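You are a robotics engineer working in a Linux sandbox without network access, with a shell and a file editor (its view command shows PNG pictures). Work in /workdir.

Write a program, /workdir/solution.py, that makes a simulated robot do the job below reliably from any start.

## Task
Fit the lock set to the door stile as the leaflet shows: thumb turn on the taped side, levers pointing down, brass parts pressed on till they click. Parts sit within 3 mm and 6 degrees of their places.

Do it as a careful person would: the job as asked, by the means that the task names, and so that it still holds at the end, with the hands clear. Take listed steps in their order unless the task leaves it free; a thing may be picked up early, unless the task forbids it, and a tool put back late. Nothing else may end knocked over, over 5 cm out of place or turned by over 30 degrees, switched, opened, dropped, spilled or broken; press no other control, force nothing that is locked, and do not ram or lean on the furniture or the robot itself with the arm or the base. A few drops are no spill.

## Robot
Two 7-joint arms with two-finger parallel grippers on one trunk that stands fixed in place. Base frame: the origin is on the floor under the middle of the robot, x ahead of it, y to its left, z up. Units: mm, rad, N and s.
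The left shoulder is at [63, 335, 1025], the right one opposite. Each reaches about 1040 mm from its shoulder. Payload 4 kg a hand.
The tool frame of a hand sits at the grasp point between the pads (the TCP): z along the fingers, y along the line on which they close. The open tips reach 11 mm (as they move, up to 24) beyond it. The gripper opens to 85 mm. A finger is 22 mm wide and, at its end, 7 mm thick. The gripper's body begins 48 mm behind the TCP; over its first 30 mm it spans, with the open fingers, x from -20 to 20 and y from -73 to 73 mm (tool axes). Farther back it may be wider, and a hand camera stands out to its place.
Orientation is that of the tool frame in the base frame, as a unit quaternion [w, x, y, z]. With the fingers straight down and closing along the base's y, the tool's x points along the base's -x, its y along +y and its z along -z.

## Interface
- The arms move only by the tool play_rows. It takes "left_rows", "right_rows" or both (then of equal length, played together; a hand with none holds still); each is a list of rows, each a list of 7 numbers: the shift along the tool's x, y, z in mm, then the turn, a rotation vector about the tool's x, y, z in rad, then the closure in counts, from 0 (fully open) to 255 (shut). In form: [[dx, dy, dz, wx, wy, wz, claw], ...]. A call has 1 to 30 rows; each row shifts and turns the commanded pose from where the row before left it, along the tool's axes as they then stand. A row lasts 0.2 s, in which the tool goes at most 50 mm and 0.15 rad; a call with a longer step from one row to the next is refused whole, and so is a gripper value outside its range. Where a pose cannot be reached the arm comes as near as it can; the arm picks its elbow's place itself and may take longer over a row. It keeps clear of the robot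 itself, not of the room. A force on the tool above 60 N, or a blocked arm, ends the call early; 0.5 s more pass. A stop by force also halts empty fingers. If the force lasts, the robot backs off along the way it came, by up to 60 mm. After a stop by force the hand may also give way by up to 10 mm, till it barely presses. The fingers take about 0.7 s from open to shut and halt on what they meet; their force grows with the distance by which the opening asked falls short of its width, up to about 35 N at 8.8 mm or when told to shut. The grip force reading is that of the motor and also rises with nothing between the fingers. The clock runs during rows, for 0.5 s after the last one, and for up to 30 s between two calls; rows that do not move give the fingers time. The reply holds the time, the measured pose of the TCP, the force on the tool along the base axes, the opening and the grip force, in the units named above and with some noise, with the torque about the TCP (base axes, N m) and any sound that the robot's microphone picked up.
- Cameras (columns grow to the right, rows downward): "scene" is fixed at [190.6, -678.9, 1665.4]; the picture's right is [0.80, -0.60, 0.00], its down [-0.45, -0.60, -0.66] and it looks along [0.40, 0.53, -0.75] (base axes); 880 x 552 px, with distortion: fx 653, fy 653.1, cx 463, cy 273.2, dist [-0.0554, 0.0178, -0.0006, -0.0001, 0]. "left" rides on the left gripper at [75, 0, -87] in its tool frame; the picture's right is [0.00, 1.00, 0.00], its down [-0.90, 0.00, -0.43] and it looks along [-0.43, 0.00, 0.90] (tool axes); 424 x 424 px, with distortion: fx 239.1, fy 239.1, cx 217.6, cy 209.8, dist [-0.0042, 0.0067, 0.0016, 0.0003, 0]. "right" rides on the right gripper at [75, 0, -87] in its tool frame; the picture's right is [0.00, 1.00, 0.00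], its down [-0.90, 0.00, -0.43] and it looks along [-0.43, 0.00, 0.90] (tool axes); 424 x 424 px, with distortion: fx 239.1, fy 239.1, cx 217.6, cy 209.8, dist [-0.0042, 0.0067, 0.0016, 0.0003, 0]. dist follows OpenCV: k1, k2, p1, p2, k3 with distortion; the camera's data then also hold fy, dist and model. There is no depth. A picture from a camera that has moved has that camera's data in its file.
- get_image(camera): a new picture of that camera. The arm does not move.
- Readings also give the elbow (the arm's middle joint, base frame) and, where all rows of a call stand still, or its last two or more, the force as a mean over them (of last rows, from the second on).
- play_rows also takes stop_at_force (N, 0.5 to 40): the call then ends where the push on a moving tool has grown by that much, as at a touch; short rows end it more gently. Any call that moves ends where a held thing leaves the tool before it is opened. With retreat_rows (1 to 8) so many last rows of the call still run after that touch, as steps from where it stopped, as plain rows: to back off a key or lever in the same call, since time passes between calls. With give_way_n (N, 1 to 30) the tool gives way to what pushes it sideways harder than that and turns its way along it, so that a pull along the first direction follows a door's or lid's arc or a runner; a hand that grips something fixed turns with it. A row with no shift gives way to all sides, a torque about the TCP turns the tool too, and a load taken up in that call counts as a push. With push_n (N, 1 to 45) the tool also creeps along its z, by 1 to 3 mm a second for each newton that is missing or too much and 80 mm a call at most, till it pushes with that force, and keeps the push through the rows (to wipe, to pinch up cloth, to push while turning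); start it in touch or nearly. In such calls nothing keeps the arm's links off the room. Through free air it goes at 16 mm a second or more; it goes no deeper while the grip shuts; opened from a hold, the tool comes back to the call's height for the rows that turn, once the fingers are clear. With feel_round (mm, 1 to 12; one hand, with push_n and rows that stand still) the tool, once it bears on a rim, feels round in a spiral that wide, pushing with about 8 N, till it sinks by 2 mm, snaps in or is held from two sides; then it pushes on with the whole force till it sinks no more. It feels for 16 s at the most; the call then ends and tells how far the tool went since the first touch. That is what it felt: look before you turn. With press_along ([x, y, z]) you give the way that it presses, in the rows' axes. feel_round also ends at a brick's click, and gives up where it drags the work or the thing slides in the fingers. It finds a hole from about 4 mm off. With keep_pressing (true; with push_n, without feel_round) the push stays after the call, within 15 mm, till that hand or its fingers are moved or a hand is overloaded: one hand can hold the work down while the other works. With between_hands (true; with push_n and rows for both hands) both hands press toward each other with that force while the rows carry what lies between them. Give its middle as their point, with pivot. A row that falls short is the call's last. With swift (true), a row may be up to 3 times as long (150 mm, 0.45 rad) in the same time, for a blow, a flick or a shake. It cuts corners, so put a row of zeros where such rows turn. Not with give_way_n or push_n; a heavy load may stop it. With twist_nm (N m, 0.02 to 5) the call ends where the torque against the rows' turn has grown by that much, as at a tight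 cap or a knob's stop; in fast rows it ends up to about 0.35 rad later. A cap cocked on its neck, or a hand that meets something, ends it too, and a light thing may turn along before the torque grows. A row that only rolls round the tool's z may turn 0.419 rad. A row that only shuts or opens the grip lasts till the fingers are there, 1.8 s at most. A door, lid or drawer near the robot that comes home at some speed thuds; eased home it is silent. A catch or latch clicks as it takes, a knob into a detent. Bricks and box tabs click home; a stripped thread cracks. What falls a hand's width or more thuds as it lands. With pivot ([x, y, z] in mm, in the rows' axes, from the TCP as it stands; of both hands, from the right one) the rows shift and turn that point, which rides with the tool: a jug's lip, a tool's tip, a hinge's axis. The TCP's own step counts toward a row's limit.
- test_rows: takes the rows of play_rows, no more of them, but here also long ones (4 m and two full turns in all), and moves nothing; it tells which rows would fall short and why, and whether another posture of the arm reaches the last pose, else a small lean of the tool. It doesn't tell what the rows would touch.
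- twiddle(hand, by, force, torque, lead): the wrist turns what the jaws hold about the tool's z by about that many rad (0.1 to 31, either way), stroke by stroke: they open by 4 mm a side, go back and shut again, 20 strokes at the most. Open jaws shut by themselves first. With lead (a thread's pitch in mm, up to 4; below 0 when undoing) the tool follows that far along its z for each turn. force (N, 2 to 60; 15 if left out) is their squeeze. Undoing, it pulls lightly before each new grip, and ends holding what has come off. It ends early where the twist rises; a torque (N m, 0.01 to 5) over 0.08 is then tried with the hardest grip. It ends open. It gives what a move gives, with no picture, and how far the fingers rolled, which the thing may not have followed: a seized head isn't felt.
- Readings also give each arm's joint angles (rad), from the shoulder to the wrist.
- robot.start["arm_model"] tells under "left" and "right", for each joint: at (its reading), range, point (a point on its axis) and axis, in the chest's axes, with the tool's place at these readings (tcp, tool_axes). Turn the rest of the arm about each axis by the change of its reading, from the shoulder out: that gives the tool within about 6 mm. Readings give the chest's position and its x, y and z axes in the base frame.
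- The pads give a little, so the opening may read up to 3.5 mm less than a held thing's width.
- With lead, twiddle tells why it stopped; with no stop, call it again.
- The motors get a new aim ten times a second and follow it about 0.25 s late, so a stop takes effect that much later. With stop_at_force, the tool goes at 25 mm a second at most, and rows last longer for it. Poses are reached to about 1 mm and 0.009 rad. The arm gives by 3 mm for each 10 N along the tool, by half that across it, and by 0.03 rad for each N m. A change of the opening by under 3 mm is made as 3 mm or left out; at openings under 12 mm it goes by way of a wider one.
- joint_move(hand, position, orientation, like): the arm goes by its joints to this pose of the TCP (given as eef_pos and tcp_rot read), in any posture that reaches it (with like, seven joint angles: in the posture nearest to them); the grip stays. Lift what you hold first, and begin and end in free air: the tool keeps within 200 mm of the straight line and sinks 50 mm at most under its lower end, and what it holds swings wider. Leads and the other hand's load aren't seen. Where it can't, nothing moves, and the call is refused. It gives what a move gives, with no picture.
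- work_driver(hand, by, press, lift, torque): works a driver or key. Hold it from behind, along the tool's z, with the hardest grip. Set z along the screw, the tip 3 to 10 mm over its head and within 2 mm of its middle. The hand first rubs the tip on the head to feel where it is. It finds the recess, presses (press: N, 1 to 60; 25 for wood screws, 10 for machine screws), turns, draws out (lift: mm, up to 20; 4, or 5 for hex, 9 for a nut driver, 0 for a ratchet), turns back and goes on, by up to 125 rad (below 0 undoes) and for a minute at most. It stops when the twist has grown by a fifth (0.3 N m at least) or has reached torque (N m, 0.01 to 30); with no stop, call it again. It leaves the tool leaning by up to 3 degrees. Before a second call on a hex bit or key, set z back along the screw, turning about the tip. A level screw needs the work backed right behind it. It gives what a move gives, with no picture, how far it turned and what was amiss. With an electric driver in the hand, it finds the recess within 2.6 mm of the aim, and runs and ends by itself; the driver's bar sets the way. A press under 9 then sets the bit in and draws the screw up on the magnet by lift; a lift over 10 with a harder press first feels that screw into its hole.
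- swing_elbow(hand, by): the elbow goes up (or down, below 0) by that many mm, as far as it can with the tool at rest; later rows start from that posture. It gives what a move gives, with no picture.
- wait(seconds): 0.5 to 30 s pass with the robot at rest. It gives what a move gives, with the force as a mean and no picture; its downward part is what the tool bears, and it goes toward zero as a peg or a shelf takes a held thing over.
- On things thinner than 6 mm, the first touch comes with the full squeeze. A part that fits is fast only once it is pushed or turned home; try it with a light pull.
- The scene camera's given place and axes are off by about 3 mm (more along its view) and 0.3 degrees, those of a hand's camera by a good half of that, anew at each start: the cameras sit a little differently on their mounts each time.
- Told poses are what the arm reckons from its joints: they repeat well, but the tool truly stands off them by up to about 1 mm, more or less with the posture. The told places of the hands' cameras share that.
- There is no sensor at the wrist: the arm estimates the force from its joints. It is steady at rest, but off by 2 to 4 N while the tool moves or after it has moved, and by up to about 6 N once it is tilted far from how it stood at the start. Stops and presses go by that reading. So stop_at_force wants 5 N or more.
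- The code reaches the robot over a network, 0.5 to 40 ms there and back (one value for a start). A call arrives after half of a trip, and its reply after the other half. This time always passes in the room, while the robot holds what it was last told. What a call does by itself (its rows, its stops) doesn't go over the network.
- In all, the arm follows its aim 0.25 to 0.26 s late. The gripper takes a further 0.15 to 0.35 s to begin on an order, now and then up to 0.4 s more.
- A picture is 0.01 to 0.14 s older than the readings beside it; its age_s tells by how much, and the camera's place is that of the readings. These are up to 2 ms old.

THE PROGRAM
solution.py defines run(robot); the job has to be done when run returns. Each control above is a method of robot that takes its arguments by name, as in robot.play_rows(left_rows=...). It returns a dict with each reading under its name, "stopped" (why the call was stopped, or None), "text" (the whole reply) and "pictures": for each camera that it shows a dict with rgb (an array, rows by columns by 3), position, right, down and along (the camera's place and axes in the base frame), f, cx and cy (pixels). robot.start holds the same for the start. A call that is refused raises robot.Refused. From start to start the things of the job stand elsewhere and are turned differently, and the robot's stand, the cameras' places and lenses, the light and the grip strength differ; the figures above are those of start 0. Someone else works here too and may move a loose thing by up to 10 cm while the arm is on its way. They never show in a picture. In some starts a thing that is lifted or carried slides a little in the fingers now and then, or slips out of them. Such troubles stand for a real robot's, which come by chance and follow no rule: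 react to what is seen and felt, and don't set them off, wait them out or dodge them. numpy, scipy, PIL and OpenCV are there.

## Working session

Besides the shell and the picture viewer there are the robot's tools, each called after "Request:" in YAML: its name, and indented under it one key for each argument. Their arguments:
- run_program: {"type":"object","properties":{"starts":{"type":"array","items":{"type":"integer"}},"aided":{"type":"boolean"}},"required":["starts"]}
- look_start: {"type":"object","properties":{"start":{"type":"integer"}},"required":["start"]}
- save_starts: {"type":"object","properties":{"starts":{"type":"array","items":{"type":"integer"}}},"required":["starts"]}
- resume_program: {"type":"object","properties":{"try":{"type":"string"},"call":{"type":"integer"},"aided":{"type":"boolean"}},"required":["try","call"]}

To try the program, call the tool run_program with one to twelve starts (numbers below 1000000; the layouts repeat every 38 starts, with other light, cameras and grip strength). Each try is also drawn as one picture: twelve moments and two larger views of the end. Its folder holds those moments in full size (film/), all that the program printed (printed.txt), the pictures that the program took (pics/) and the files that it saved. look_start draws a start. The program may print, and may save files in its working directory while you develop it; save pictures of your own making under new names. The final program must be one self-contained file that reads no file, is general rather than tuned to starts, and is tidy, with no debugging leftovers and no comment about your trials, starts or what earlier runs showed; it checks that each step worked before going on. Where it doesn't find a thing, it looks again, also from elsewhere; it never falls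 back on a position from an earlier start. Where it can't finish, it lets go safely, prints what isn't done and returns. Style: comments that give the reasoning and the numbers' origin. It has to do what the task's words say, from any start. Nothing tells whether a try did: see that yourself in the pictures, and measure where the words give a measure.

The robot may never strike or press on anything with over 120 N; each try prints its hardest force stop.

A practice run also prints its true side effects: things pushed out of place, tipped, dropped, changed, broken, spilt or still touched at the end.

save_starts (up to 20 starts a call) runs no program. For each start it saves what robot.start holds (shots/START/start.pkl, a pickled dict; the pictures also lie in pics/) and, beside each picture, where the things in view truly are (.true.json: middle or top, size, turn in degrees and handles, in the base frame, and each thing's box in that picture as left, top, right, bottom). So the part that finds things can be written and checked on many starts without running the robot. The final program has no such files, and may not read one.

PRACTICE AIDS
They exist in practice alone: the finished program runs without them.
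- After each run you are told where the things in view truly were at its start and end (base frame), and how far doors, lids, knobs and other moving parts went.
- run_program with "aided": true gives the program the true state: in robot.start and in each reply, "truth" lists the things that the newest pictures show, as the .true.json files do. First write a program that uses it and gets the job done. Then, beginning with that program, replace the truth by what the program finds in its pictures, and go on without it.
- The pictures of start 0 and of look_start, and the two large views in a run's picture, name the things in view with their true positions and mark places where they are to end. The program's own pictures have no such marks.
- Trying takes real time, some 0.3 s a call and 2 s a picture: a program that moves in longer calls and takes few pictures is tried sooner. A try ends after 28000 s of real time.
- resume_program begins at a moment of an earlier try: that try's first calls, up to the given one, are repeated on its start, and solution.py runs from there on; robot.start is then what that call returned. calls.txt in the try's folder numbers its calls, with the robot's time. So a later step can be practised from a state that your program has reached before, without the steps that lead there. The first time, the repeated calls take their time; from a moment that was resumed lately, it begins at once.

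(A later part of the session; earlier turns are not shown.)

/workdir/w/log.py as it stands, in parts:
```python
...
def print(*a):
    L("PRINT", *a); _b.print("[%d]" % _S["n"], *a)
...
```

```bash
cd /workdir; cat w/lv.py; cat src/c_vision.py src/d_models.py
```

```text
# lv.py RUN size cols [o] start:idx,idx ...
from dev import *
run,size,cols=sys.argv[1],int(sys.argv[2]),int(sys.argv[3]); ov='o' in sys.argv; ims=[]
for a in sys.argv[4:]:
    if a=='o': continue
    st,idx=a.split(':'); lg=Log(run,st)
    for i in idx.split(','):
        v=lg[int(i)]; im=overlay(v,items(v) if ov else [],S=2); cv2.putText(im,f'{st}:{i}',(10,40),0,1.3,(255,0,255),3); ims.append(im)
tile(ims,cols,size)
# ---------------------------------------------------------------------------
# Seeing.  Things are modelled as boxes, rods and lines drawn on them; a pose is
# measured by drawing the model's visible edges onto the edges in the pictures.
# ---------------------------------------------------------------------------

SKIN = 0.15  # solids are shrunk by this in sight tests, so that they don't hide their own edges


def line(a, b, step):
    """Points and tangents along a straight edge; its corners, which blur, are left out."""
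    a, b = np.asarray(a, float), np.asarray(b, float)
    n = max(1, int(np.linalg.norm(b - a) / step))
    share = (np.arange(n) + 1.0) / (n + 1)
    return a + share[:, None] * (b - a), np.tile(unit(b - a), (n, 1))


def circle(frame, radius, step):
    """Points and tangents round the z axis of `frame`."""
    t = np.linspace(0, 2 * np.pi, max(12, int(2 * np.pi * radius / step)), endpoint=False)
    out = np.column_stack([np.cos(t), np.sin(t), 0 * t])
    return apply(frame, radius * out), np.cross(Z, out) @ frame[:3, :3].T


def slab(origin, way, low, high):
    """The stretch of each ray origin + t * way that lies between two parallel planes."""
    way = np.where(np.abs(way) < 1e-9, 1e-9, way)
    a, b = (low - origin) / way, (high - origin) / way
    return np.minimum(a, b), np.maximum(a, b)


class Box:
    def __init__(self, xs, ys, zs, frame=None, drawn=True):
        self.low, self.high = np.sort(np.array([xs, ys, zs], float), axis=1).T
        self.frame = np.eye(4) if frame is None else frame
        self.drawn = drawn

    def edges(self, eye, step):
        corner = np.array([self.low, self.high])
        for i, j, k in ((0, 1, 2), (1, 2, 0), (2, 0, 1)):
            for m, n in ((0, 0), (0, 1), (1, 0), (1, 1)):
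                ends = corner.copy()
                ends[:, j], ends[:, k] = corner[m, j], corner[n, k]
                yield line(*apply(self.frame, ends), step)

    def hides(self, eye, points, grow):
        eye, points = apply(inv(self.frame), eye), apply(inv(self.frame), points)
        near, far = slab(eye, points - eye, self.low - grow, self.high + grow)
        return np.maximum(near.max(-1), 0) < np.minimum(far.min(-1), 1)


class Rod:
    """A cylinder from a to b; `rims` tells which of its ends (0, 1) are sharp edges."""

    def __init__(self, a, b, radius, rims=(0, 1), drawn=True):
        way = np.subtract(b, a, dtype=float)
        self.frame = aim(a, way, np.eye(3)[np.argmin(np.abs(way))])
        self.length, self.radius, self.rims, self.drawn = np.linalg.norm(way), radius, rims, drawn
        self.low, self.high = np.array([(-radius, -radius, 0), (radius, radius, self.length)])

    def edges(self, eye, step):
        for end in self.rims:
            yield circle(self.frame @ shift(z=end * self.length), self.radius, step)
        x, y, _ = apply(inv(self.frame), eye)
        if np.hypot(x, y) > self.radius:
            for side in (-1, 1):
                t = np.arctan2(y, x) + side * np.arccos(self.radius / np.hypot(x, y))
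                foot = self.radius * np.array([np.cos(t), np.sin(t), 0])
                yield line(*apply(self.frame, [foot, foot + self.length * Z]), step)

    def hides(self, eye, points, grow):
        eye, points = apply(inv(self.frame), eye), apply(inv(self.frame), points)
        way = points - eye
        a = np.maximum((way[..., :2] ** 2).sum(-1), 1e-9)
        b = way[..., :2] @ eye[:2]
        root = np.sqrt(np.maximum(b * b - a * (eye[:2] @ eye[:2] - (self.radius + grow) ** 2), 0))
        near, far = slab(eye[2], way[..., 2], -grow, self.length + grow)
        near, far = np.maximum(near, (-b - root) / a), np.minimum(far, (-b + root) / a)
        return np.maximum(near, 0) < np.minimum(far, 1)


class Mark:
    """Edges without a body: the rim of a hole, the border of a tape."""

    drawn = True

    def hides(self, eye, points, grow):
        return np.zeros(points.shape[:-1], bool)


class Ring(Mark):
    def __init__(self, at, axis, radius):
        self.frame, self.radius = aim(at, axis, np.eye(3)[np.argmin(np.abs(axis))]), radius

    def edges(self, eye, step):
        yield circle(self.frame, self.radius, step)


class Path(Mark):
    def __init__(self, *corners):
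        self.corners, self.frame = corners, np.eye(4)

    def edges(self, eye, step):
        for a, b in zip(self.corners, self.corners[1:]):
            yield line(*apply(self.frame, [a, b]), step)


def posed(model, T):
    """A copy of a model, moved by T within its frame."""
    model = [copy.copy(solid) for solid in model]
    for solid in model:
        solid.frame = T @ solid.frame
    return model


def window(xs, ys, z):
    """A level rectangle."""
    return Path(*[(xs[i], ys[j], z) for i, j in ((0, 0), (1, 0), (1, 1), (0, 1), (0, 0))])


def hidden(model, T, eye, points, grow=-SKIN):
    """Which of the points the model at pose T hides from the eye."""
    eye, points = apply(inv(T), eye), apply(inv(T), points)
    return np.any([solid.hides(eye, points, grow) for solid in model], axis=0)


class View:
    """A picture, its camera's pose (x right, y down, z ahead) and what stands in its way."""

    def __init__(self, picture, frame=None, screens=()):
        told = aim(picture["position"], picture["along"], np.array(picture["right"], float))
        self.frame = told if frame is None else frame
        self.eye = self.frame[:3, 3]
        self.focal = np.array([picture["f"], picture.get("fy", picture["f"])])
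        self.centre = np.array([picture["cx"], picture["cy"]])
        self.lens = np.array(picture.get("dist", np.zeros(5)), float)
        self.rgb = cv2.GaussianBlur(np.asarray(picture["rgb"], np.float32), (0, 0), 0.6)
        self.screens = list(screens)

    def project(self, points):
        """Pixels of base-frame points; what lies behind or far beside the camera lands outside."""
        q = apply(inv(self.frame), points)
        depth = np.maximum(q[..., 2], 1e-3)
        x, y = np.clip(q[..., 0] / depth, -2, 2), np.clip(q[..., 1] / depth, -2, 2)
        k1, k2, p1, p2, k3 = self.lens
        r = x * x + y * y
        bulge = 1 + r * (k1 + r * (k2 + r * k3))
        u = x * bulge + 2 * p1 * x * y + p2 * (r + 2 * x * x)
        v = y * bulge + 2 * p2 * x * y + p1 * (r + 2 * y * y)
        return np.stack([u, v], -1) * self.focal + self.centre

    def colours(self, pixels):
        pixels = np.asarray(pixels, np.float32)
        return cv2.remap(self.rgb, pixels[..., 0], pixels[..., 1], cv2.INTER_LINEAR,
                         borderMode=cv2.BORDER_REPLICATE)

    def sees(self, points, screens=()):
        pixels = self.project(points)
        seen = np.all((pixels > 3) & (pixels < np.array(self.rgb.shape[1::-1]) - 4), axis=-1)
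        for model, T in self.screens + list(screens):
            seen &= ~hidden(model, T, self.eye, points, grow=0.8)
        return seen


def outline(view, model, T, screens=(), spacing=3.0):
    """Points (about `spacing` px apart) and tangents on the edges of a model that a view shows."""
    eye = apply(inv(T), view.eye)
    step = spacing * np.linalg.norm(eye) / view.focal[0]
    drawn = [edge for solid in model if solid.drawn for edge in solid.edges(eye, step)]
    points = apply(T, np.vstack([edge[0] for edge in drawn]))
    tangents = np.vstack([edge[1] for edge in drawn]) @ T[:3, :3].T
    keep = view.sees(points, screens) & ~hidden(model, T, view.eye, points)
    # An edge seen nearly end on has no direction in the picture.
    keep &= np.abs((unit(points - view.eye) * tangents).sum(1)) < 0.97
    return points[keep], tangents[keep]


def clearness(contrast):
    """0 to 1.  A contrast of 0.1 is a plain edge, 0.03 is about the grain of a dim picture."""
    return contrast ** 2 / (contrast ** 2 + 0.1 ** 2)


def scan(model, T, views, changes, screens=()):
    """Of the poses T @ change, the one whose outline lies best on the edges in the views."""
    changes, total = np.array(changes), np.zeros(len(changes))
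    for view in views:
        points, tangents = outline(view, model, T, screens, spacing=4.0)
        if not len(points):
            continue
        moved = T @ changes @ inv(T)
        for first in range(0, len(moved), 500):
            R, t = moved[first:first + 500, :3, :3], moved[first:first + 500, None, :3, 3]
            at = points @ R.transpose(0, 2, 1) + t
            pixels = view.project(at)
            along = unit(view.project(at + 0.1 * tangents @ R.transpose(0, 2, 1)) - pixels + 1e-9)
            across = along[..., ::-1] * (1, -1)
            a, b = view.colours(pixels + across), view.colours(pixels - across)
            contrast = np.linalg.norm(a - b, axis=-1) / ((a + b).mean(-1) + 60)
            total[first:first + 500] += clearness(contrast).sum(1)
    return T @ changes[total.argmax()]


def spread(x=0.0, y=0.0, z=0.0, step=1.0, turns=(np.eye(4),)):
    """Changes for `scan`: a grid of shifts up to x, y, z either way, each with all the turns."""
    xs, ys, zs = [step * np.arange(-round(r / step), round(r / step) + 1) for r in (x, y, z)]
    changes = np.tile(np.array(turns)[:, None], (1, len(xs) * len(ys) * len(zs), 1, 1))
    changes[..., :3, 3] += np.stack(np.meshgrid(xs, ys, zs), -1).reshape(-1, 3)
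    return changes.reshape(-1, 4, 4)


class Trace:
    """A model's visible edge points in one view, with the picture's contrast across each."""

    PITCH = 0.5  # px between the samples across an edge

    def __init__(self, view, model, T, reach, screens=()):
        points, tangents = outline(view, model, T, screens)
        self.view, self.local, self.count = view, apply(inv(T), points), len(points)
        if not self.count:
            return
        self.pixels = view.project(points)
        along = unit(view.project(points + 0.1 * tangents) - self.pixels)
        self.normals = along[:, ::-1] * (1, -1)
        across = np.arange(-reach - 1, reach + 1.01, self.PITCH)
        rows = self.pixels[:, None] + across[:, None] * self.normals[:, None]
        profile = np.mean([view.colours(rows + k * along[:, None]) for k in (-1, 0, 1)], axis=0)
        # Contrast: the change of colour per pixel as a share of the brightness round the edge.
        level = profile.mean((1, 2))[:, None] + 30
        contrast = np.linalg.norm(profile[:, 2:] - profile[:, :-2], axis=2) / level
        before, here, after = contrast[:, :-2], contrast[:, 1:-1], contrast[:, 2:]
        peak = (here >= before) & (here > after)
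        self.contrast = np.where(peak, here, 0)
        bend = np.where(peak, before - 2 * here + after, -1)
        self.offsets = across[2:-2] + self.PITCH * np.where(peak, (before - after) / (2 * bend), 0)

    def match(self, T, width):
        """Per point: px to the best edge within about `width`, a weight, and px per mm of shift."""
        points = apply(T, self.local)
        pixels = self.view.project(points)
        misses = self.offsets - ((pixels - self.pixels) * self.normals).sum(1)[:, None]
        merit = clearness(self.contrast) * np.exp(-0.5 * (misses / width) ** 2)
        best = np.arange(self.count), merit.argmax(1)
        slopes = [((self.view.project(points + 0.1 * e) - pixels) * self.normals).sum(1) / 0.1 for e in (X, Y, Z)]
        return misses[best], merit[best], np.column_stack(slopes)


def fit(model, T, views, slack, reach=6.0, screens=()):
    """Refine the pose T of a model on the views.

    `slack` holds how far the pose may be off, along and about its own axes (mm, degrees), and
    `reach` how far (px) from the drawn edges the real ones are sought.  Returns the pose and the
    share of the model's visible outline that lies on an edge.
    """
    start, stiffness = T, 1 / np.maximum(np.multiply(slack, [1, 1, 1, DEG, DEG, DEG]), 1e-6) ** 2
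    widths = [w for w in (12.0, 8.0, 5.0, 3.0, 2.0, 1.3) if w < reach] + [0.8, 0.6]
    for width in widths:
        traces = [Trace(view, model, T, np.ceil(2 * width + 1), screens) for view in views]
        traces = [trace for trace in traces if trace.count]
        if sum(trace.count for trace in traces) < 12:
            return start, 0.0
        for _ in range(4):
            off = inv(start) @ T
            H, g = np.diag(stiffness), -stiffness * np.r_[off[:3, 3], rotvec(off)]
            for trace in traces:
                miss, weight, slopes = trace.match(T, width)
                slopes = slopes @ T[:3, :3]
                J = np.hstack([slopes, np.cross(trace.local, slopes)])
                # Neighbouring points share their errors, so each counts as if 1.5 widths unsure.
                weight = weight / (1.5 * width) ** 2
                H, g = H + J.T @ (weight[:, None] * J), g + J.T @ (weight * miss)
            step = np.linalg.solve(H, g)
            T = T @ shift(*step[:3]) @ turn(step[3:])
    return T, float(np.concatenate([trace.match(T, 0.8)[1] for trace in traces]).mean())


# ---------------------------------------------------------------------------
# What the things look like.  Sizes were measured in calibrated pictures.
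# ---------------------------------------------------------------------------

BENCH_Z, STILE_TOP = 740.0, 920.0

# The hand camera in the tool frame, as specified; the real one sits 1 to 2 mm off.
MOUNT = aim((75.0, 0.0, -87.4), (-0.4301, 0.0, 0.9028), Y)

# Edges of one open finger and of the palm (tool frame), on which the camera is calibrated.
HAND_EDGES = [
    [(-10.84, 42.72, 5.92), (-10.71, 42.61, -24.88)], [(6.69, 42.76, 11.64), (-5.17, 42.65, 11.40)],
    [(11.28, 48.15, 7.95), (11.09, 41.88, 7.81)], [(10.92, 44.25, 6.15), (11.11, 44.11, -24.97)],
    [(11.08, 49.31, -1.50), (11.14, 49.21, -24.96)], [(11.12, 48.52, -26.05), (11.13, 44.20, -26.05)],
    [(17.60, 30.02, -48.12), (17.60, 20.65, -59.07)], [(11.56, 14.64, -48.88), (11.55, 7.81, -48.87)],
    [(11.09, 6.95, -48.82), (11.07, 0.44, -50.57)], [(11.10, 15.17, -49.10), (11.10, 15.17, -51.14)]]
OPEN_HAND = [Path(*np.multiply(edge, (1, side, 1))) for edge in HAND_EDGES for side in (1, -1)]


def tip_reach(width):
    """How far the finger tips stand beyond the TCP: they swing on 57 mm links, from 11 to 24 mm."""
    return np.sqrt(57.15 ** 2 - (width / 2 - 4.9) ** 2) - 32.6


def hand_shape(width):
    """What the gripper hides from a camera at an opening."""
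    half, tip = width / 2, tip_reach(width)
    parts = [Box((-12, 12), (-16, 16), (-90, -48)), Box((-15, 15), (-40, 40), (-90, -53))]
    for side in (1, -1):
        knuckle = np.array([0, side * (half + 7.8), tip - 44])
        link = aim(knuckle, (0, side * 12.7, -77) - knuckle, X)
        parts += [Box((-11, 11), (side * half, side * (half + 7)), (tip - 38, tip)),
                  Box((-8, 8), (side * (half + 6), side * (half + 14)), (tip - 38, tip - 5)),
                  Box((-18, 18), (-7, 7), (-7, 57), link),
                  Box((-14, 14), (side * (half + 10), side * 75), (-90, tip - 36))]
    return parts


# What else of a hand stands in the way of the other hand's camera: its body, camera and module.
HAND_BODY = [Rod((0, 0, -75), (0, 0, -330), 42), Box((-57, 97), (-23, 23), (-120, -80)),
             Box((0, 80), (-55, 55), (-170, -140))]
WRIST_BALLS = np.array([(0, 0, -230, 39), (0, 0, -265, 39)], float)


def finger_balls(width):
    """The fingers as balls (x, y, z, radius in the tool frame), for keeping clear."""
    half, tip, balls = width / 2, tip_reach(width), []
    for side in (1, -1):
        balls += [(x, side * (half + 3.5), tip - z, 3.5) for x in (-7.5, 0, 7.5) for z in (3.5, 12, 22, 34)]
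        balls += [(0, side * (half + 7), tip - z, 8) for z in (13, 24, 34)]
    return np.array(balls, float)


def palm_balls(width):
    """The rest of the hand: knuckles, body, camera and wrist."""
    half, tip = width / 2, tip_reach(width)
    balls = [(0, 0, z, 39) for z in (-125, -160, -195)] + [(80, 0, -98, 22), (-43, 0, -102, 23), (0, 0, -68, 20)]
    for side in (1, -1):
        balls += [(x, side * (half + y), tip - 47, 9) for x in (-9, 9) for y in (8, 23)]
        balls += [(0, side * 58, -68 - 0.2 * width, 14), (0, side * 28, -80, 20), (57, side * 30, -158, 26)]
    return np.vstack([balls, WRIST_BALLS])


def hand_balls(width):
    return np.vstack([finger_balls(width), palm_balls(width)])


# The stile: origin in the middle of its top, x away from the taped end, the tape on the -y face.
HALF_THICK, BOSS_HEIGHT, BOSS_Z = 22.0, 7.0, -57.0
LEVER_X, TURN_X = -39.0, 39.0
BOSSES = {LEVER_X: (21.5, 6.8), TURN_X: (16.5, 4.9)}  # radius and bore radius
STILE_WOOD = [Box((-130, 130), (-22, 22), (-180, -6), drawn=False),
              window((-130, 130), (-22, 22), 0), window((-90.6, 90.6), (-12.5, 12.5), 0),
              Path((-124, -22, -105), (-124, -22, 0), (-124, -4, 0), (-98, -4, 0), (-98, -22, 0),
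                   (-98, -22, -105), (-124, -22, -105))]
for _side in (1, -1):
    STILE_WOOD += [Box((-130, 130), (_side * 12.5, _side * 22), (-7, 0), drawn=False),
                   Box((_side * 90.6, _side * 130), (-22, 22), (-7, 0), drawn=False),
                   Path((-130, _side * 22, 0), (-130, _side * 22, -180)),
                   Path((130, _side * 22, 0), (130, _side * 22, -180))]
MORTISE = [window((-62.4, 62.4), (-7.8, 7.8), -6)]


def seat(side, x):
    """The frame on a face (side 1 or -1) at a boss, in the stile's frame: z outward, x up."""
    return aim((x, side * HALF_THICK, BOSS_Z), side * Y, Z)


def boss(side, x):
    radius, bore = BOSSES[x]
    foot, face = apply(seat(side, x), [(0, 0, 0), (0, 0, BOSS_HEIGHT)])
    return [Rod(foot, face, radius, rims=(1,)), Ring(face, Y, bore)]


STILE = STILE_WOOD + MORTISE + [piece for s in (1, -1) for x in BOSSES for piece in boss(s, x)]

BENCH = Box((-250, 450), (-675, 675), (-220, -180))
# The wall to the right of the bench, and the one behind it with the bench's back board.
WALLS = [Box((-1000, 600), (-900, -700), (-900, 900)), Box((470, 600), (-900, 900), (-900, 900)),
         Box((430, 470), (-675, 675), (-180, -90))]
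BRACKETS = [Box((x - 21, x + 21), ys, zs) for x in (-100, 100)
            for ys, zs in (((-47, 47), (-180, -175)), ((-25, 25), (-180, -143)))]

# The leaflet: origin under the middle of its lower edge, x toward its easel.
SHEET_FRAME = turn(Y, 32 * DEG)
LEAFLET = [Box((0, 2), (-212, 212), (0, 305), SHEET_FRAME), Box((0, 300), (-212, 212), (0, 2), drawn=False)]

# The rest for the faceplate and the spindles, and the lock's holder: origins on the bench.
REST = [Box((-85, 85), (-60, 60), (0, 8))] + [Box((-85, 85), (18 * s, 26 * s), (8, 20)) for s in (1, -1)]
HOLDER = [Box((-75, 75), (8 * s, 30 * s), (0, 40)) for s in (1, -1)]

# Lock and faceplate: origin in the middle of the plate's top, x toward the dead bolt.
LOCK = [Box((-89.5, 89.5), (-11.8, 11.8), (-3, 0)), Box((22.8, 54.8), (-4.8, 4.8), (0, 20)),
        window((-49.5, -27.5), (-6, 6), 0), Box((-49.5, -27.5), (-6, 6), (0, 5), drawn=False),
        Box((-61, 61), (-7, 7), (-81, -3))]
FACEPLATE = [Box((-89.5, 89.5), (-12, 12), (-3, 0)),
             window((-50.2, -27.3), (-6.4, 6.4), 0), window((22.4, 55.5), (-5.1, 5.1), 0)]

# Spindles: origin in the middle, z along them.
LONG_SPINDLE = [Box((-4, 4), (-4, 4), (-52.5, 52.5))]
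SHORT_SPINDLE = [Box((-3, 3), (-3, 3), (-36.5, 36.5))]

# Parts for the faces: origin in the middle of the back, z outward, x up once they are fitted.
ROSE = [Rod((0, 0, 0), (0, 0, 9.4), 25.1), Ring((0, 0, 10), Z, 6.3)]
INDICATOR = [Rod((0, 0, 0), (0, 0, 9.2), 20.1), Rod((0, 0, 9), (0, 0, 20.6), 11.8, rims=(1,)),
             Ring((0, 0, 21), Z, 9.3)]
THUMB_TURN = [Rod((0, 0, 0), (0, 0, 9.2), 20.1), Rod((0, 0, 9), (0, 0, 19.6), 8.8, rims=(1,)),
              Box((-14.7, 14.7), (-3.8, 3.8), (19.6, 36.3))]
NECK = 48.2  # from the lever's socket to the axis of its handle
LEVER = [Rod((0, 0, 0), (0, 0, 38), 9.4, rims=(0,)), Rod((-11, 0, NECK), (-100, 0, NECK), 9.4, rims=(1,)),
         Rod((0, 0, 36), (-13, 0, NECK + 1), 9.4, drawn=False)]
```

```bash
cd /workdir; for s in 500 504 501; do echo "== $s"; awk '/======== faceplate/{p=1} p{print} /stands_out/&&p{n++; if(n>1) exit}' runs/020_start$s/log.txt | cut -c1-170 | grep -v -E "travel|sight [a-r]|sight th"; done
```

```text
== 500
 265   407 do ======== faceplate cpu 39
 265   407  pick 
 265   407   pick -> 0.6 right #5 z[-0.1  0.2 -1. ]
 270   421   refresh -> ('pic38', (array([ 655.4, -440.8,  740.4]), 106), [([656.0, -442.0, 761.0], 15.0, 0)])
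 274   426   refresh -> ('pic39', (array([ 655.7, -440.7,  740. ]), 106), [([656.0, -442.0, 761.0], 15.0, 0)])
 276   431   creep -> False right at [ 644.5 -401.9  782.2] F[-0.8  5.4  0.7] w35.9
 279   433   grasp -> width 24.0 F[ 1.9 -1.5  1.6] off [-0.3  0.  -0.5] [0.  0.1 0. ]
 281   437  pick -> right w24 #5
 281   437  insert right w24 #5
 289   452   sight stile pic41 [671.1 -98.3 919. ] [ 0.  -0.   0.1] 0.63
 291   453   sight stile pic42 [670.3 -99.4 920.4] [-0.1 -0.1 -0. ] 0.73
 291   453   held_pose pic42 w24.0 off [-2.2  0.   1.2] [-0.1  2.3 -0.1] [0.64, 0.64] err [ 0.5  0.3 -1.1] tilt 2/3
 294   457   sight stile pic43 [671.  -98.3 919.5] [ 0.  -0.   0.1] 0.67
 296   458   sight stile pic44 [670.3 -99.4 920.4] [-0.1 -0.1 -0.1] 0.69
 296   458   held_pose pic44 w24.0 off [-1.2 -0.1  1.3] [-0.1  2.3 -0.1] [0.54, 0.54] err [-1.1 -0.  -1.2] tilt 0/0
 298   460   tare -> [-0.2  0.  -2.7] [ 0.  -0.1 25. ] [0.  0.1 0.1] F[0. 0. 0.] w24.0
 299   462   creep -> False [0.1 0.1 7.8] [-0.1  0.1  0.1] F[ 0.2 -0.1  1.3] w24.0
 302   465  secure 
 305   467   sight stile pic45 [670.4 -99.6 920.4] [-0.1 -0.   0. ] 0.65
 305   467   stands_out pic45 2.6 [0.65, 0.72] ([670.0, -99.0, 921.0], -90.0, 5)
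 309   471   sight stile pic46 [671.2 -98.9 920.2] [ 0.  -0.   0.2] 0.66
 312   476   tare -> [ 0.8  0.1 -0.5] right at [664.3 -99.4 967. ] F[0. 0. 0.] w0.0
 313   477   creep -> False right at [664.2 -99.3 947.8] F[-2.  -0.1  3.7] w0.0
 314   478   press -> 20  right at [664.2 -99.2 947.1] F[-7.  -1.9 19.3] w0.0
 315   480   press -> 28  right at [664.2 -99.2 947. ] F[-10.3  -3.2  28.3] w0.0
 316   481   press -> 36  right at [664.2 -99.3 946.9] F[-12.9  -4.   35.9] w0.0
 317   482   press -> 44  right at [664.3 -99.3 946.9] F[-15.4  -5.1  43.4] w0.0
 322   488   relax -> right at [664.6 -99.  948. ] F[-1.   0.8  1.5] w0.0
 323   490  secure 
 326   492   sight stile pic47 [670.4 -99.6 920.4] [-0.1 -0.   0. ] 0.66
 326   492   stands_out pic47 2.6 [0.66, 0.71] ([670.0, -99.0, 921.0], -90.0, 5)
== 504
 198   337 do ======== faceplate cpu 31
 198   337  pick 
 198   337   pick -> 0.5 right #1 z[ 0.  0. -1.]
 204   348   refresh -> ('pic34', (array([ 629. , -315.7,  739.9]), 91), [([629.0, -316.0, 761.0], 1.0, 0)])
 208   353   refresh -> ('pic35', (array([ 628.8, -316. ,  739.2]), 91), [([629.0, -316.0, 761.0], 1.0, 0)])
 210   358   creep -> False right at [ 628.2 -274.   780.5] F[-1.8  0.6 -1.2] w36.4
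 213   360   grasp -> width 23.9 F[-1.  0.  0.] off [-0.1  0.   0.4] [0. 0. 0.]
 215   364  pick -> right w24 #1
 215   364  insert right w24 #1
 223   379   sight stile pic37 [571.4   1.3 919. ] [-0.  -0.1 -0.3] 0.77
 225   380   sight stile pic38 [569.6  -0.  920.4] [-0.1 -0.   0.1] 0.63
 225   380   held_pose pic38 w23.9 off [0.8 0.1 1.4] [ 0.4  0.  -0. ] [0.58, 0.58] err [-2.2 -0.2 -1.6] tilt 0/0
 228   382   sight stile pic39 [571.3   0.7 919.5] [ 0.  -0.1  0. ] 0.75
 230   383   sight stile pic40 [569.7  -0.  920.4] [-0.1 -0.1  0.1] 0.6
 230   383   held_pose pic40 w23.9 off [-0.6  0.   0.8] [ 0.1 -0.   0. ] [0.53, 0.53] err [-1.2 -0.6 -1.6] tilt 0/0
 240   393   tare -> [-0.1 -0.1 -1.3] [ 0.1  0.2 24.8] [ 0.4 -0.4  0.2] F[0. 0. 0.] w23.9
 241   394   creep -> False [ 0.  -0.3  7.2] [ 0.3 -0.4  0.1] F[-0.3 -1.8  0.7] w23.9
 244   398  secure 
 247   400   sight stile pic41 [570.    0.2 920.3] [-0.1 -0.   0.2] 0.55
 247   400   stands_out pic41 0.6 [0.55, 0.6] ([570.0, 1.0, 921.0], -90.0, 5)
 251   403   sight stile pic42 [571.6   0.8 919.9] [ 0.  -0.1 -0. ] 0.68
 262   414   tare -> [ 0.   1.2 -0.5] right at [567.2   0.7 964.1] F[0. 0. 0.] w0.0
 263   416   creep -> False right at [567.6   0.9 945.9] F[-1.8 -2.1  7.4] w0.0
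 264   418   press -> 20  right at [567.6   0.8 945.1] F[-4.8 -3.9 19.1] w0.0
 265   419   press -> 28  right at [567.6   0.7 945. ] F[-6.6 -5.2 27.5] w0.0
 266   420   press -> 36  right at [567.6   0.7 944.9] F[-7.7 -6.5 35.5] w0.0
 267   421   press -> 44  right at [567.6   0.6 944.9] F[-9.9 -8.  43.8] w0.0
 272   427   relax -> right at [567.7   0.8 946. ] F[ 0.4 -1.2  1.5] w0.0
 273   429  secure 
 276   431   sight stile pic43 [569.8   0.2 920.2] [-0.1 -0.   0.2] 0.55
 276   431   stands_out pic43 2.9 [0.55, 0.44] ([570.0, 1.0, 921.0], -90.0, 5)
== 501
 217   347 do ======== faceplate cpu 30
 217   347  pick 
 217   347   pick -> 0.6 right #5 z[ 0.1  0.2 -1. ]
 223   358   refresh -> ('pic32', (array([ 648.4, -394.6,  740.5]), 72), [([648.0, -396.0, 761.0], -19.0, 0)])
 227   363   refresh -> ('pic33', (array([ 648.1, -394.8,  739.9]), 72), [([648.0, -396.0, 761.0], -19.0, 0)])
 229   368   creep -> False right at [ 660.  -357.2  782.1] F[-0.4  1.4 -0.5] w36.3
 233   371   grasp -> width 23.9 F[ 0.3 -0.9  1. ] off [-0.1  0.   0.2] [0.  0.1 0. ]
 235   375  pick -> right w24 #5
 235   375  insert right w24 #5
 243   389   sight stile pic35 [621.7   1.6 921. ] [-0.  -0.   0.2] 0.54
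 245   390   sight stile pic36 [619.9   0.3 919.8] [-0.1 -0.   0.2] 0.59
 245   390   held_pose pic36 w23.9 off [ 0.4  0.1 -0.6] [0.2 0.1 0. ] [0.57, 0.57] err [-2.   0.5  0.2] tilt 0/0
 248   392   sight stile pic37 [621.5   1.5 920.5] [-0.  -0.   0.1] 0.57
 250   394   sight stile pic38 [620.    0.3 919.7] [-0.1 -0.   0.2] 0.56
 250   394   held_pose pic38 w23.9 off [-0.5  0.   0.1] [0.1 0.2 0. ] [0.59, 0.59] err [-1.3  0.3 -0. ] tilt 0/0
 253   397   tare -> [ 0.9 -0.1 -0.4] [-0.1 -0.4 24.8] [-0.  -0.1  0.2] F[0. 0. 0.] w23.9
 254   398   creep -> False [-0.4 -0.4  7.4] [-0.  -0.1  0.2] F[-1.2  0.  -0.2] w23.9
 257   402  secure 
 260   404   sight stile pic39 [619.9   0.1 920. ] [-0.1  0.   0.2] 0.52
 260   404   stands_out pic39 0.9 [0.52, 0.82] ([620.0, 0.0, 920.0], -90.0, 0)
 264   407   sight stile pic40 [621.7   1.6 920.3] [-0.  -0.   0.2] 0.57
 267   411   tare -> [1.  0.1 1.4] right at [614.5   1.7 967.2] F[0. 0. 0.] w0.0
 268   413   creep -> False right at [614.7   1.9 947.2] F[-0.9 -1.5  3.6] w0.0
 269   414   press -> 20  right at [615.1   2.  946.6] F[-6.  -3.3 19.5] w0.0
 270   416    # right play_rows snap None
 270   416   press -> 28  right at [614.8   1.8 945.9] F[-7.3 -4.6 27.3] w0.0
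 273   419   relax -> right at [614.9   2.1 946.4] F[ 0.4 -0.2  2. ] w0.0
 274   421  secure 
 277   423   sight stile pic41 [620.    0.2 920. ] [-0.1  0.   0.1] 0.53
 277   423   stands_out pic41 0.7 [0.53, 0.88] ([620.0, 0.0, 919.0], -90.0, 0)
```

```bash
cd /workdir; grep -H "slack test\|SLACK" runs/020_start*/log.txt | cut -c9-100; for s in 501 506 509 510; do echo "== $s"; grep -E "====|snap|pop|thud" runs/020_start$s/log.txt | cut -c1-60 | awk '{printf "%s | ", $0} END{print ""}' | sed 's/  */ /g; s/do ========//g; s/play_rows//g; s/cpu [0-9]*//g; s/None//g'; done; awk '/======== right rose/{n++} n>=1{p=1} p{print}' runs/020_start509/log.txt | cut -c1-170 | grep -v -E "travel|sight|refresh" | head -90
```

```text
_start500/log.txt:   0     0 slack test False
_start501/log.txt:   0     0 slack test False
_start502/log.txt:   0     0 slack test False
_start503/log.txt:   0     0 slack test False
_start504/log.txt:   0     0 slack test True
_start504/log.txt: 363   563 SLACK failed 
_start505/log.txt:   0     0 slack test False
_start506/log.txt:   0     0 slack test False
_start507/log.txt:   0     0 slack test False
_start508/log.txt:   0     0 slack test True
_start509/log.txt:   0     0 slack test False
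_start510/log.txt:   0     0 slack test False
_start511/log.txt:   0     0 slack test False
== 501
 7 18  lock  | 48 97  short spindle  | 127 219  long spindle  | 217 347  faceplate  | 270 416 # right  snap  | 277 423  indicator  | 344 531 # left  snap  | 354 547  thumb turn  | 401 612 # right  snap  | 409 622  right rose  | 478 720 # right  snap  | 488 735  left rose  | 566 853 # left  snap  | 573 864  left lever  | 658 995 # left  snap  | 788 1179  right lever  | 865 1298 # right  snap  | 
== 506
 7 16  lock  | 59 103  short spindle  | 127 213  long spindle  | 219 343  faceplate  | 284 422 # right  snap  | 291 430  indicator  | 351 526 # left  snap  | 359 537  thumb turn  | 409 606 # right  snap  | 417 615  left rose  | 501 735 # left  snap  | 507 741  right rose  | 591 864 # right  snap  | 599 877  left lever  | 692 1035 # left  snap  | 721 1075  right lever  | 786 1184 # right  snap  | 
== 509
 7 16  lock  | 62 134  long spindle  | 146 259  short spindle  | 218 370  faceplate  | 289 458  indicator  | 348 561 # left  snap  | 359 577  thumb turn  | 414 659 # right  snap  | 421 669  left rose  | 495 774 # left  snap  | 505 790  right rose  | 555 886 # right  snap  | 556 887 # right  pop  | 565 902  indicator  | 595 945  thumb turn  | 625 976  right rose  | 639 998 # right  snap  | 645 1004  left rose  | 791 1206  right lever  | 864 1333 # right  snap  | 873 1349  left lever  | 949 1469 # left  snap  | 
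== 510
 7 16  lock  | 69 124  short spindle  | 157 257  long spindle  | 233 376  faceplate  | 334 500  indicator  | 397 611 # left  snap  | 407 627  thumb turn  | 455 692 # right  snap  | 463 701  right rose  | 537 806 # right  snap  | 547 821  left rose  | 618 919 # left  snap  | 629 936  right lever  | 705 1084 # right  snap  | 
 505   790 do ======== right rose cpu 51
 505   790  pick 
 505   790   pick -> 1.0 right #3 z[ 0.1  0.2 -1. ]
 516   815   creep -> False right at [387.4 229.3 763.9] F[-0.5  1.6  1.2] w62.4
 519   819   grasp -> width 49.6 F[0.4 1.  0.4] off [ 0.6  0.  -0.2] [ 0. -0.  0.]
 521   822  pick -> right w50 #3
 521   822  insert right w50 #3
 535   856   held_pose pic72 w49.6 off [-2.2 -0.1  0.6] [-0.   1.2  0. ] [0.66, 0.66] err [ 2.4 -0.  -0.4] tilt 90/91
 540   859   held_pose pic74 w49.6 off [-1.  -0.1  0.7] [-0.1  0.1  0. ] [0.66, 0.66] err [ 1.8 -0.2 -0.5] tilt 89/89
 540   859   back_up 
 547   875    tare -> [-1.2 -0.1  0.1] left at [530.8 195.6 866.2] F[0. 0. 0.] w0.0
 548   877    creep -> False left at [530.3 178.6 865.8] F[-0.7  0.7 -1.1] w0.0
 552   880   tare -> [ 1.  -0.5 -0.5] [-0.1  0.2 37.1] [ 0.1  0.1 -0.1] F[0. 0. 0.] w49.6
 553   883   creep -> True [-0.9 -0.6  1.6] [-0.3  0.1 -0.1] F[-3.2  0.3  1.3] w49.6
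 554   885   press -> 18  [-0.6 -1.   0.5] [-0.6  0.3 -0.2] F[-1.5  5.7 18.5] w49.2
 555   886    # right play_rows snap None
 555   886   press -> 26  [-0.7 -1.2 -1.2] [-0.1  0.2 -0.1] F[-0.5  9.4 26.8] w48.8
 556   887    # right play_rows pop None
 557   888   relax -> [ 0.1 -0.6 -0.5] [-0.4  0.1 -0. ] F[-2.4  0.7  1.8] w48.8
 559   892  secure 
 565   902   stands_out pic76 1.4 [0.68, 0.6] ([531.0, 72.0, 863.0], 0.0, 90)
 565   902 do ======== indicator cpu 65
 565   902  secure 
 568   911   stands_out pic77 -0.0 [0.69, 0.59] ([609.0, 133.0, 863.0], -180.0, 90)
 581   926   tare -> [-1.6 -3.   1.6] left at [606.2 180.1 865.1] F[0. 0. 0.] w0.0
 582   928   creep -> False left at [606.7 167.9 864.8] F[-0.6  8.  -1.9] w0.0
 583   929   press -> 20  left at [606.7 167.5 864.8] F[-5.  19.7 -1.3] w0.0
 584   930   press -> 28  left at [606.7 167.4 864.8] F[-8.7 28.1 -0.7] w0.0
 585   931   press -> 36  left at [606.7 167.4 864.9] F[-11.1  36.3  -0.3] w0.0
 586   933   press -> 44  left at [606.7 167.2 864.7] F[-14.7  44.5   0.2] w0.0
 590   937   relax -> left at [606.2 169.8 864.9] F[-0.4  2.9 -1.5] w0.0
 591   939  secure 
 595   945   stands_out pic79 0.0 [0.7, 0.61] ([609.0, 133.0, 863.0], -180.0, 90)
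 595   945 do ======== thumb turn cpu 67
 595   945  secure 
 598   947   stands_out pic80 0.4 [0.67, 0.53] ([609.0, 59.0, 863.0], 176.0, 90)
 613   963   tare -> [ 0.8 -0.5 -0.5] right at [608.2   6.7 862.7] F[0. 0. 0.] w0.0
 614   964   creep -> False right at [607.7  17.3 862.6] F[-2.6 -7.7  1.8] w0.0
 615   965   press -> 20  right at [607.8  17.5 862.6] F[ -8.  -20.6   4. ] w0.0
 616   966   press -> 28  right at [607.8  17.6 862.6] F[-10.9 -28.9   5.3] w0.0
 617   968   press -> 36  right at [607.9  17.7 862.6] F[-13.8 -35.9   6.5] w0.0
 618   969   press -> 44  right at [608.   17.8 862.5] F[-18.4 -45.4   8. ] w0.0
 621   972   relax -> right at [608.   16.4 862.6] F[-0.7 -1.5  1.1] w0.0
 622   974  secure 
 625   976   stands_out pic82 0.4 [0.68, 0.5] ([609.0, 59.0, 863.0], 175.0, 90)
 625   976 do ======== right rose cpu 69
 625   976  secure 
 628   985   stands_out pic83 1.3 [0.69, 0.56] ([531.0, 72.0, 863.0], 0.0, 90)
 637   995   tare -> [-0.5 -0.2 -0.5] right at [529.8  33.3 863.2] F[0. 0. 0.] w20.4
 638   996   creep -> False right at [530.2  43.3 863. ] F[-1.4 -8.6  1.3] w20.8
 639   998    # right play_rows snap None
 639   998   press -> 20  right at [533.8  44.5 862.1] F[ -0.5 -15.8   1.7] w19.9
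 641  1001   relax -> right at [530.3  44.2 863.6] F[ 2.1 -2.2  0.4] w19.6
 642  1002  secure 
 645  1004   stands_out pic85 -0.4 [0.69, 0.72] ([531.0, 73.0, 863.0], 0.0, 90)
 645  1004 do ======== left rose cpu 71
 645  1004  secure 
 648  1012   stands_out pic86 0.1 [0.55, 0.53] ([531.0, 127.0, 863.0], -180.0, 90)
 654  1021   tare -> [-1.3 -0.5  0.6] left at [528.1 168.7 864.7] F[0. 0. 0.] w19.9
 655  1022   creep -> False left at [528.9 156.7 864.9] F[-1.   5.6 -1.6] w19.9
 656  1024   press -> 20  left at [529.3 156.3 864.9] F[-6.  21.1 -0.7] w20.8
 657  1025   press -> 28  left at [529.3 156.4 864.9] F[-7.3 30.3 -1.1] w18.0
 658  1027   press -> 36  left at [529.3 156.3 864.9] F[-8.7 35.6 -0.9] w18.0
 659  1028   press -> 44  left at [529.3 156.4 864.8] F[-11.9  45.   -0.3] w18.4
 660  1029    # left play_rows None stopped in row 3 (left hand): the held thing left the tool; the commanded pose is now the measured one
 660  1029  PRINT left rose: it slipped out of the fingers
 660  1029  recover 
 663  1033  secure 
 667  1039   stands_out pic88 -0.4 [0.56, 0.6] ([531.0, 127.0, 863.0], -180.0, 90)
 673  1047   tare -> [-1.8  1.2  1. ] left at [527.9 168.2 865.1] F[0. 0. 0.] w20.4
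 674  1048   creep -> False left at [527.9 156.9 865.2] F[-0.8  6.  -1.1] w20.4
 675  1050   press -> 20  left at [528.4 156.7 865.2] F[-5.1 22.5 -1.1] w17.2
 676  1051   press -> 28  left at [528.5 156.5 865.3] F[-7.1 28.6 -0.8] w17.6
 677  1053   press -> 36  left at [528.7 156.4 865.3] F[-9.3 35.9 -0.4] w18.0
 678  1054   press -> 44  left at [528.8 156.3 865.3] F[-10.5  43.5   0. ] w18.0
 679  1055    # left play_rows None stopped in row 3 (left hand): the held thing left the tool; the commanded pose is now the measured one
 679  1055  PRINT left rose: it slipped out of the fingers
 679  1055  recover 
 681  1058  secure 
 685  1064   stands_out pic90 -0.3 [0.55, 0.54] ([531.0, 127.0, 863.0], -180.0, 90)
 699  1079   tare -> [-0.7 -1.3  1.2] left at [527.9 168.3 865. ] F[0. 0. 0.] w19.9
 700  1081   creep -> False left at [528.1 156.8 865. ] F[-3.   7.4 -0.7] w19.9
 701  1082   press -> 20  left at [528.4 156.5 865. ] F[-6.5 20.2  0.1] w20.8
 702  1083   press -> 28  left at [528.6 156.5 865.1] F[-10.7  28.4   1. ] w17.6
 703  1084   press -> 36  left at [528.6 156.4 865.1] F[-12.4  36.5   1.3] w17.6
 704  1086   press -> 44  left at [528.8 156.4 865. ] F[-14.6  43.9   1.7] w18.0
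 707  1089    # left play_rows None stopped in row 3 (left hand): the held thing left the tool; the commanded pose is now the measured one
 707  1089  PRINT left rose: it slipped out of the fingers
 707  1089  recover 
 708  1091  secure 
```

```bash
cd /workdir; cat > w/sp.py <<'E'
import pickle,sys,re,numpy as np
run=sys.argv[1]
for s in sys.argv[2:]:
    d=f'/workdir/runs/{run}_start{s}/'; V=pickle.load(open(d+'views.pkl','rb'))
    ev=[(int(l.split()[0]),re.sub(r' cpu.*','',l.split('========')[1].strip())) for l in open(d+'log.txt') if '========' in l]
    ev+=[(int(l.split()[0]),'bk') for l in open(d+'log.txt') if 'back_up' in l]
    Y=V[-1]['stile'][1,3]; last={}
    for v in V:
        for t in v['truth'] or []:
            if isinstance(t,dict) and 'spindle' in t.get('name','') and abs(t['centre'][2]-863)<2 and abs(t['centre'][1]-Y)<20:
                y=t['centre'][1]-Y
                if last.get(t['name'])!=y: ev.append((v['n'],'<%s %.1f>'%(t['name'][0],y))); last[t['name']]=y
    print(s,'Y=%.1f'%Y,' '.join(e for n,e in sorted(ev,key=lambda e:e[0])))
E
python w/sp.py 020 501 504 506 509 510; grep -E "^ *(6[3-9][0-9]|70[0-9]) " runs/020_start510/log.txt | grep -v -E "travel|sight [a-r]|refresh" | cut -c1-170; grep -A12 -E "^ *(59[0-9]|60[0-9]) .*back_up" runs/020_start510/log.txt | grep -v -E "travel|sight [a-r]|refresh" | cut -c1-170
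```

```text
501 Y=1.9 lock short spindle <s -16.9> long spindle <s -1.9> <l -8.9> faceplate <l -0.9> indicator bk thumb turn right rose bk left rose bk <l 0.1> left lever bk <l -0.9> <l 0.1> right lever <l 2.1>
504 Y=1.9 lock long spindle <l -8.9> short spindle <l -1.9> <s -17.9> faceplate <s -1.9> indicator bk <s -0.9> thumb turn left rose
506 Y=-0.2 lock short spindle <s -14.8> long spindle <s -1.8> <l -4.8> <l -0.8> faceplate indicator bk thumb turn <s -0.8> left rose bk right rose bk left lever bk <l -1.8> right lever <l -0.8> <l 1.2>
509 Y=98.6 lock long spindle <l -5.6> short spindle <l 1.4> <s -14.6> faceplate <s 1.4> indicator bk thumb turn <s 0.4> left rose bk right rose <l 0.4> bk indicator <l 2.4> thumb turn right rose left rose right lever bk left lever <l -2.6>
510 Y=50.0 lock short spindle <s -15.0> <s -1.0> long spindle <s -0.0> <l -7.0> faceplate <l -0.0> indicator bk thumb turn right rose <s 2.0> bk left rose bk right lever <l -1.0> bk <l -2.0>
 641   966   creep -> False left at [514.  178.  764.3] F[ 3.1 -1.  -4.4] w31.2
 644   970   grasp -> width 18.6 F[0.  0.7 0.5] off [ 0.5  0.  -0.4] [ 0.  -0.1  0. ]
 646   973  pick -> left w19 #7
 646   973  hand_over 
 652   999   held_pose pic83 w18.6 off [-2.   2.1 -1.6] [ 0.2 -0.3  0.6] [0.77, 0.77] err [ 1.8 -1.5  0.2] tilt 47/47
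 655  1004   creep -> False right at [ 394.4  -79.7 1057. ] F[ 0.5 -2.   0.7] w30.8
 660  1009   grasp -> width 18.6 F[ 0.3 -1.4  0.1] off [-0.5  0.  -0.3] [0.  0.1 0. ]
 663  1015  insert right w19 #3
 663  1015    REFUSED it found no way there; nothing moved
 664  1025    REFUSED it found no way there; nothing moved
 675  1047   sight stile pic85 [569.2  51.  920.6] [-0.  -0.1  0.3] 0.6
 677  1048   sight stile pic86 [570.6  50.1 920. ] [-0.  0.  0.] 0.63
 677  1048   held_pose pic86 w18.6 off [ 2.7  0.1 -2.6] [ 0.   0.9 -0.1] [0.67, 0.75] err [-1.9 -0.  -0.6] tilt 91/91
 680  1050   sight stile pic87 [569.1  50.9 919.1] [ 0.2  0.  -0. ] 0.79
 682  1051   sight stile pic88 [570.6  50.1 920.1] [-0. -0.  0.] 0.64
 682  1051   held_pose pic88 w18.6 off [ 0.1  0.1 -1.9] [ 0.   1.1 -0.1] [0.79, 0.79] err [ 0.1  0.1 -1.3] tilt 90/90
 682  1051   back_up 
 688  1064    sight stile pic89 [569.2  48.4 920.8] [ 0.1 -0.   0. ] 0.56
 691  1068    tare -> [-3.6  1.6  5.9] left at [529.6 143.9 864.2] F[0. 0. 0.] w0.0
 692  1070    creep -> False left at [529.7 127.1 863.8] F[ 0.8 -0.1  0.8] w0.0
 702  1079   tare -> [-1.   1.   0.4] [-0.4 -0.2 28.4] [ 0.   0.1 -0.1] F[0. 0. 0.] w18.6
 703  1081   creep -> True [-0.5 -0.8  0.8] [ 0. -0.  0.] F[-0.6  1.2  1.6] w18.6
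 704  1082   press -> 18  [-0.6 -0.9  0.6] [ 0.1 -0.  -0.1] F[-0.1  5.2 17.9] w18.6
 705  1084    # right play_rows snap None
 705  1084   press -> 26  [-0.2 -0.6 -0.3] [ 0.   0.1 -0.1] F[ 2.9  8.7 25.8] w18.6
 707  1086   relax -> [-0.2 -0.5 -0.3] [ 0.   0.1 -0.1] F[-1.2  0.9  1.3] w18.6
 709  1089  secure 
```

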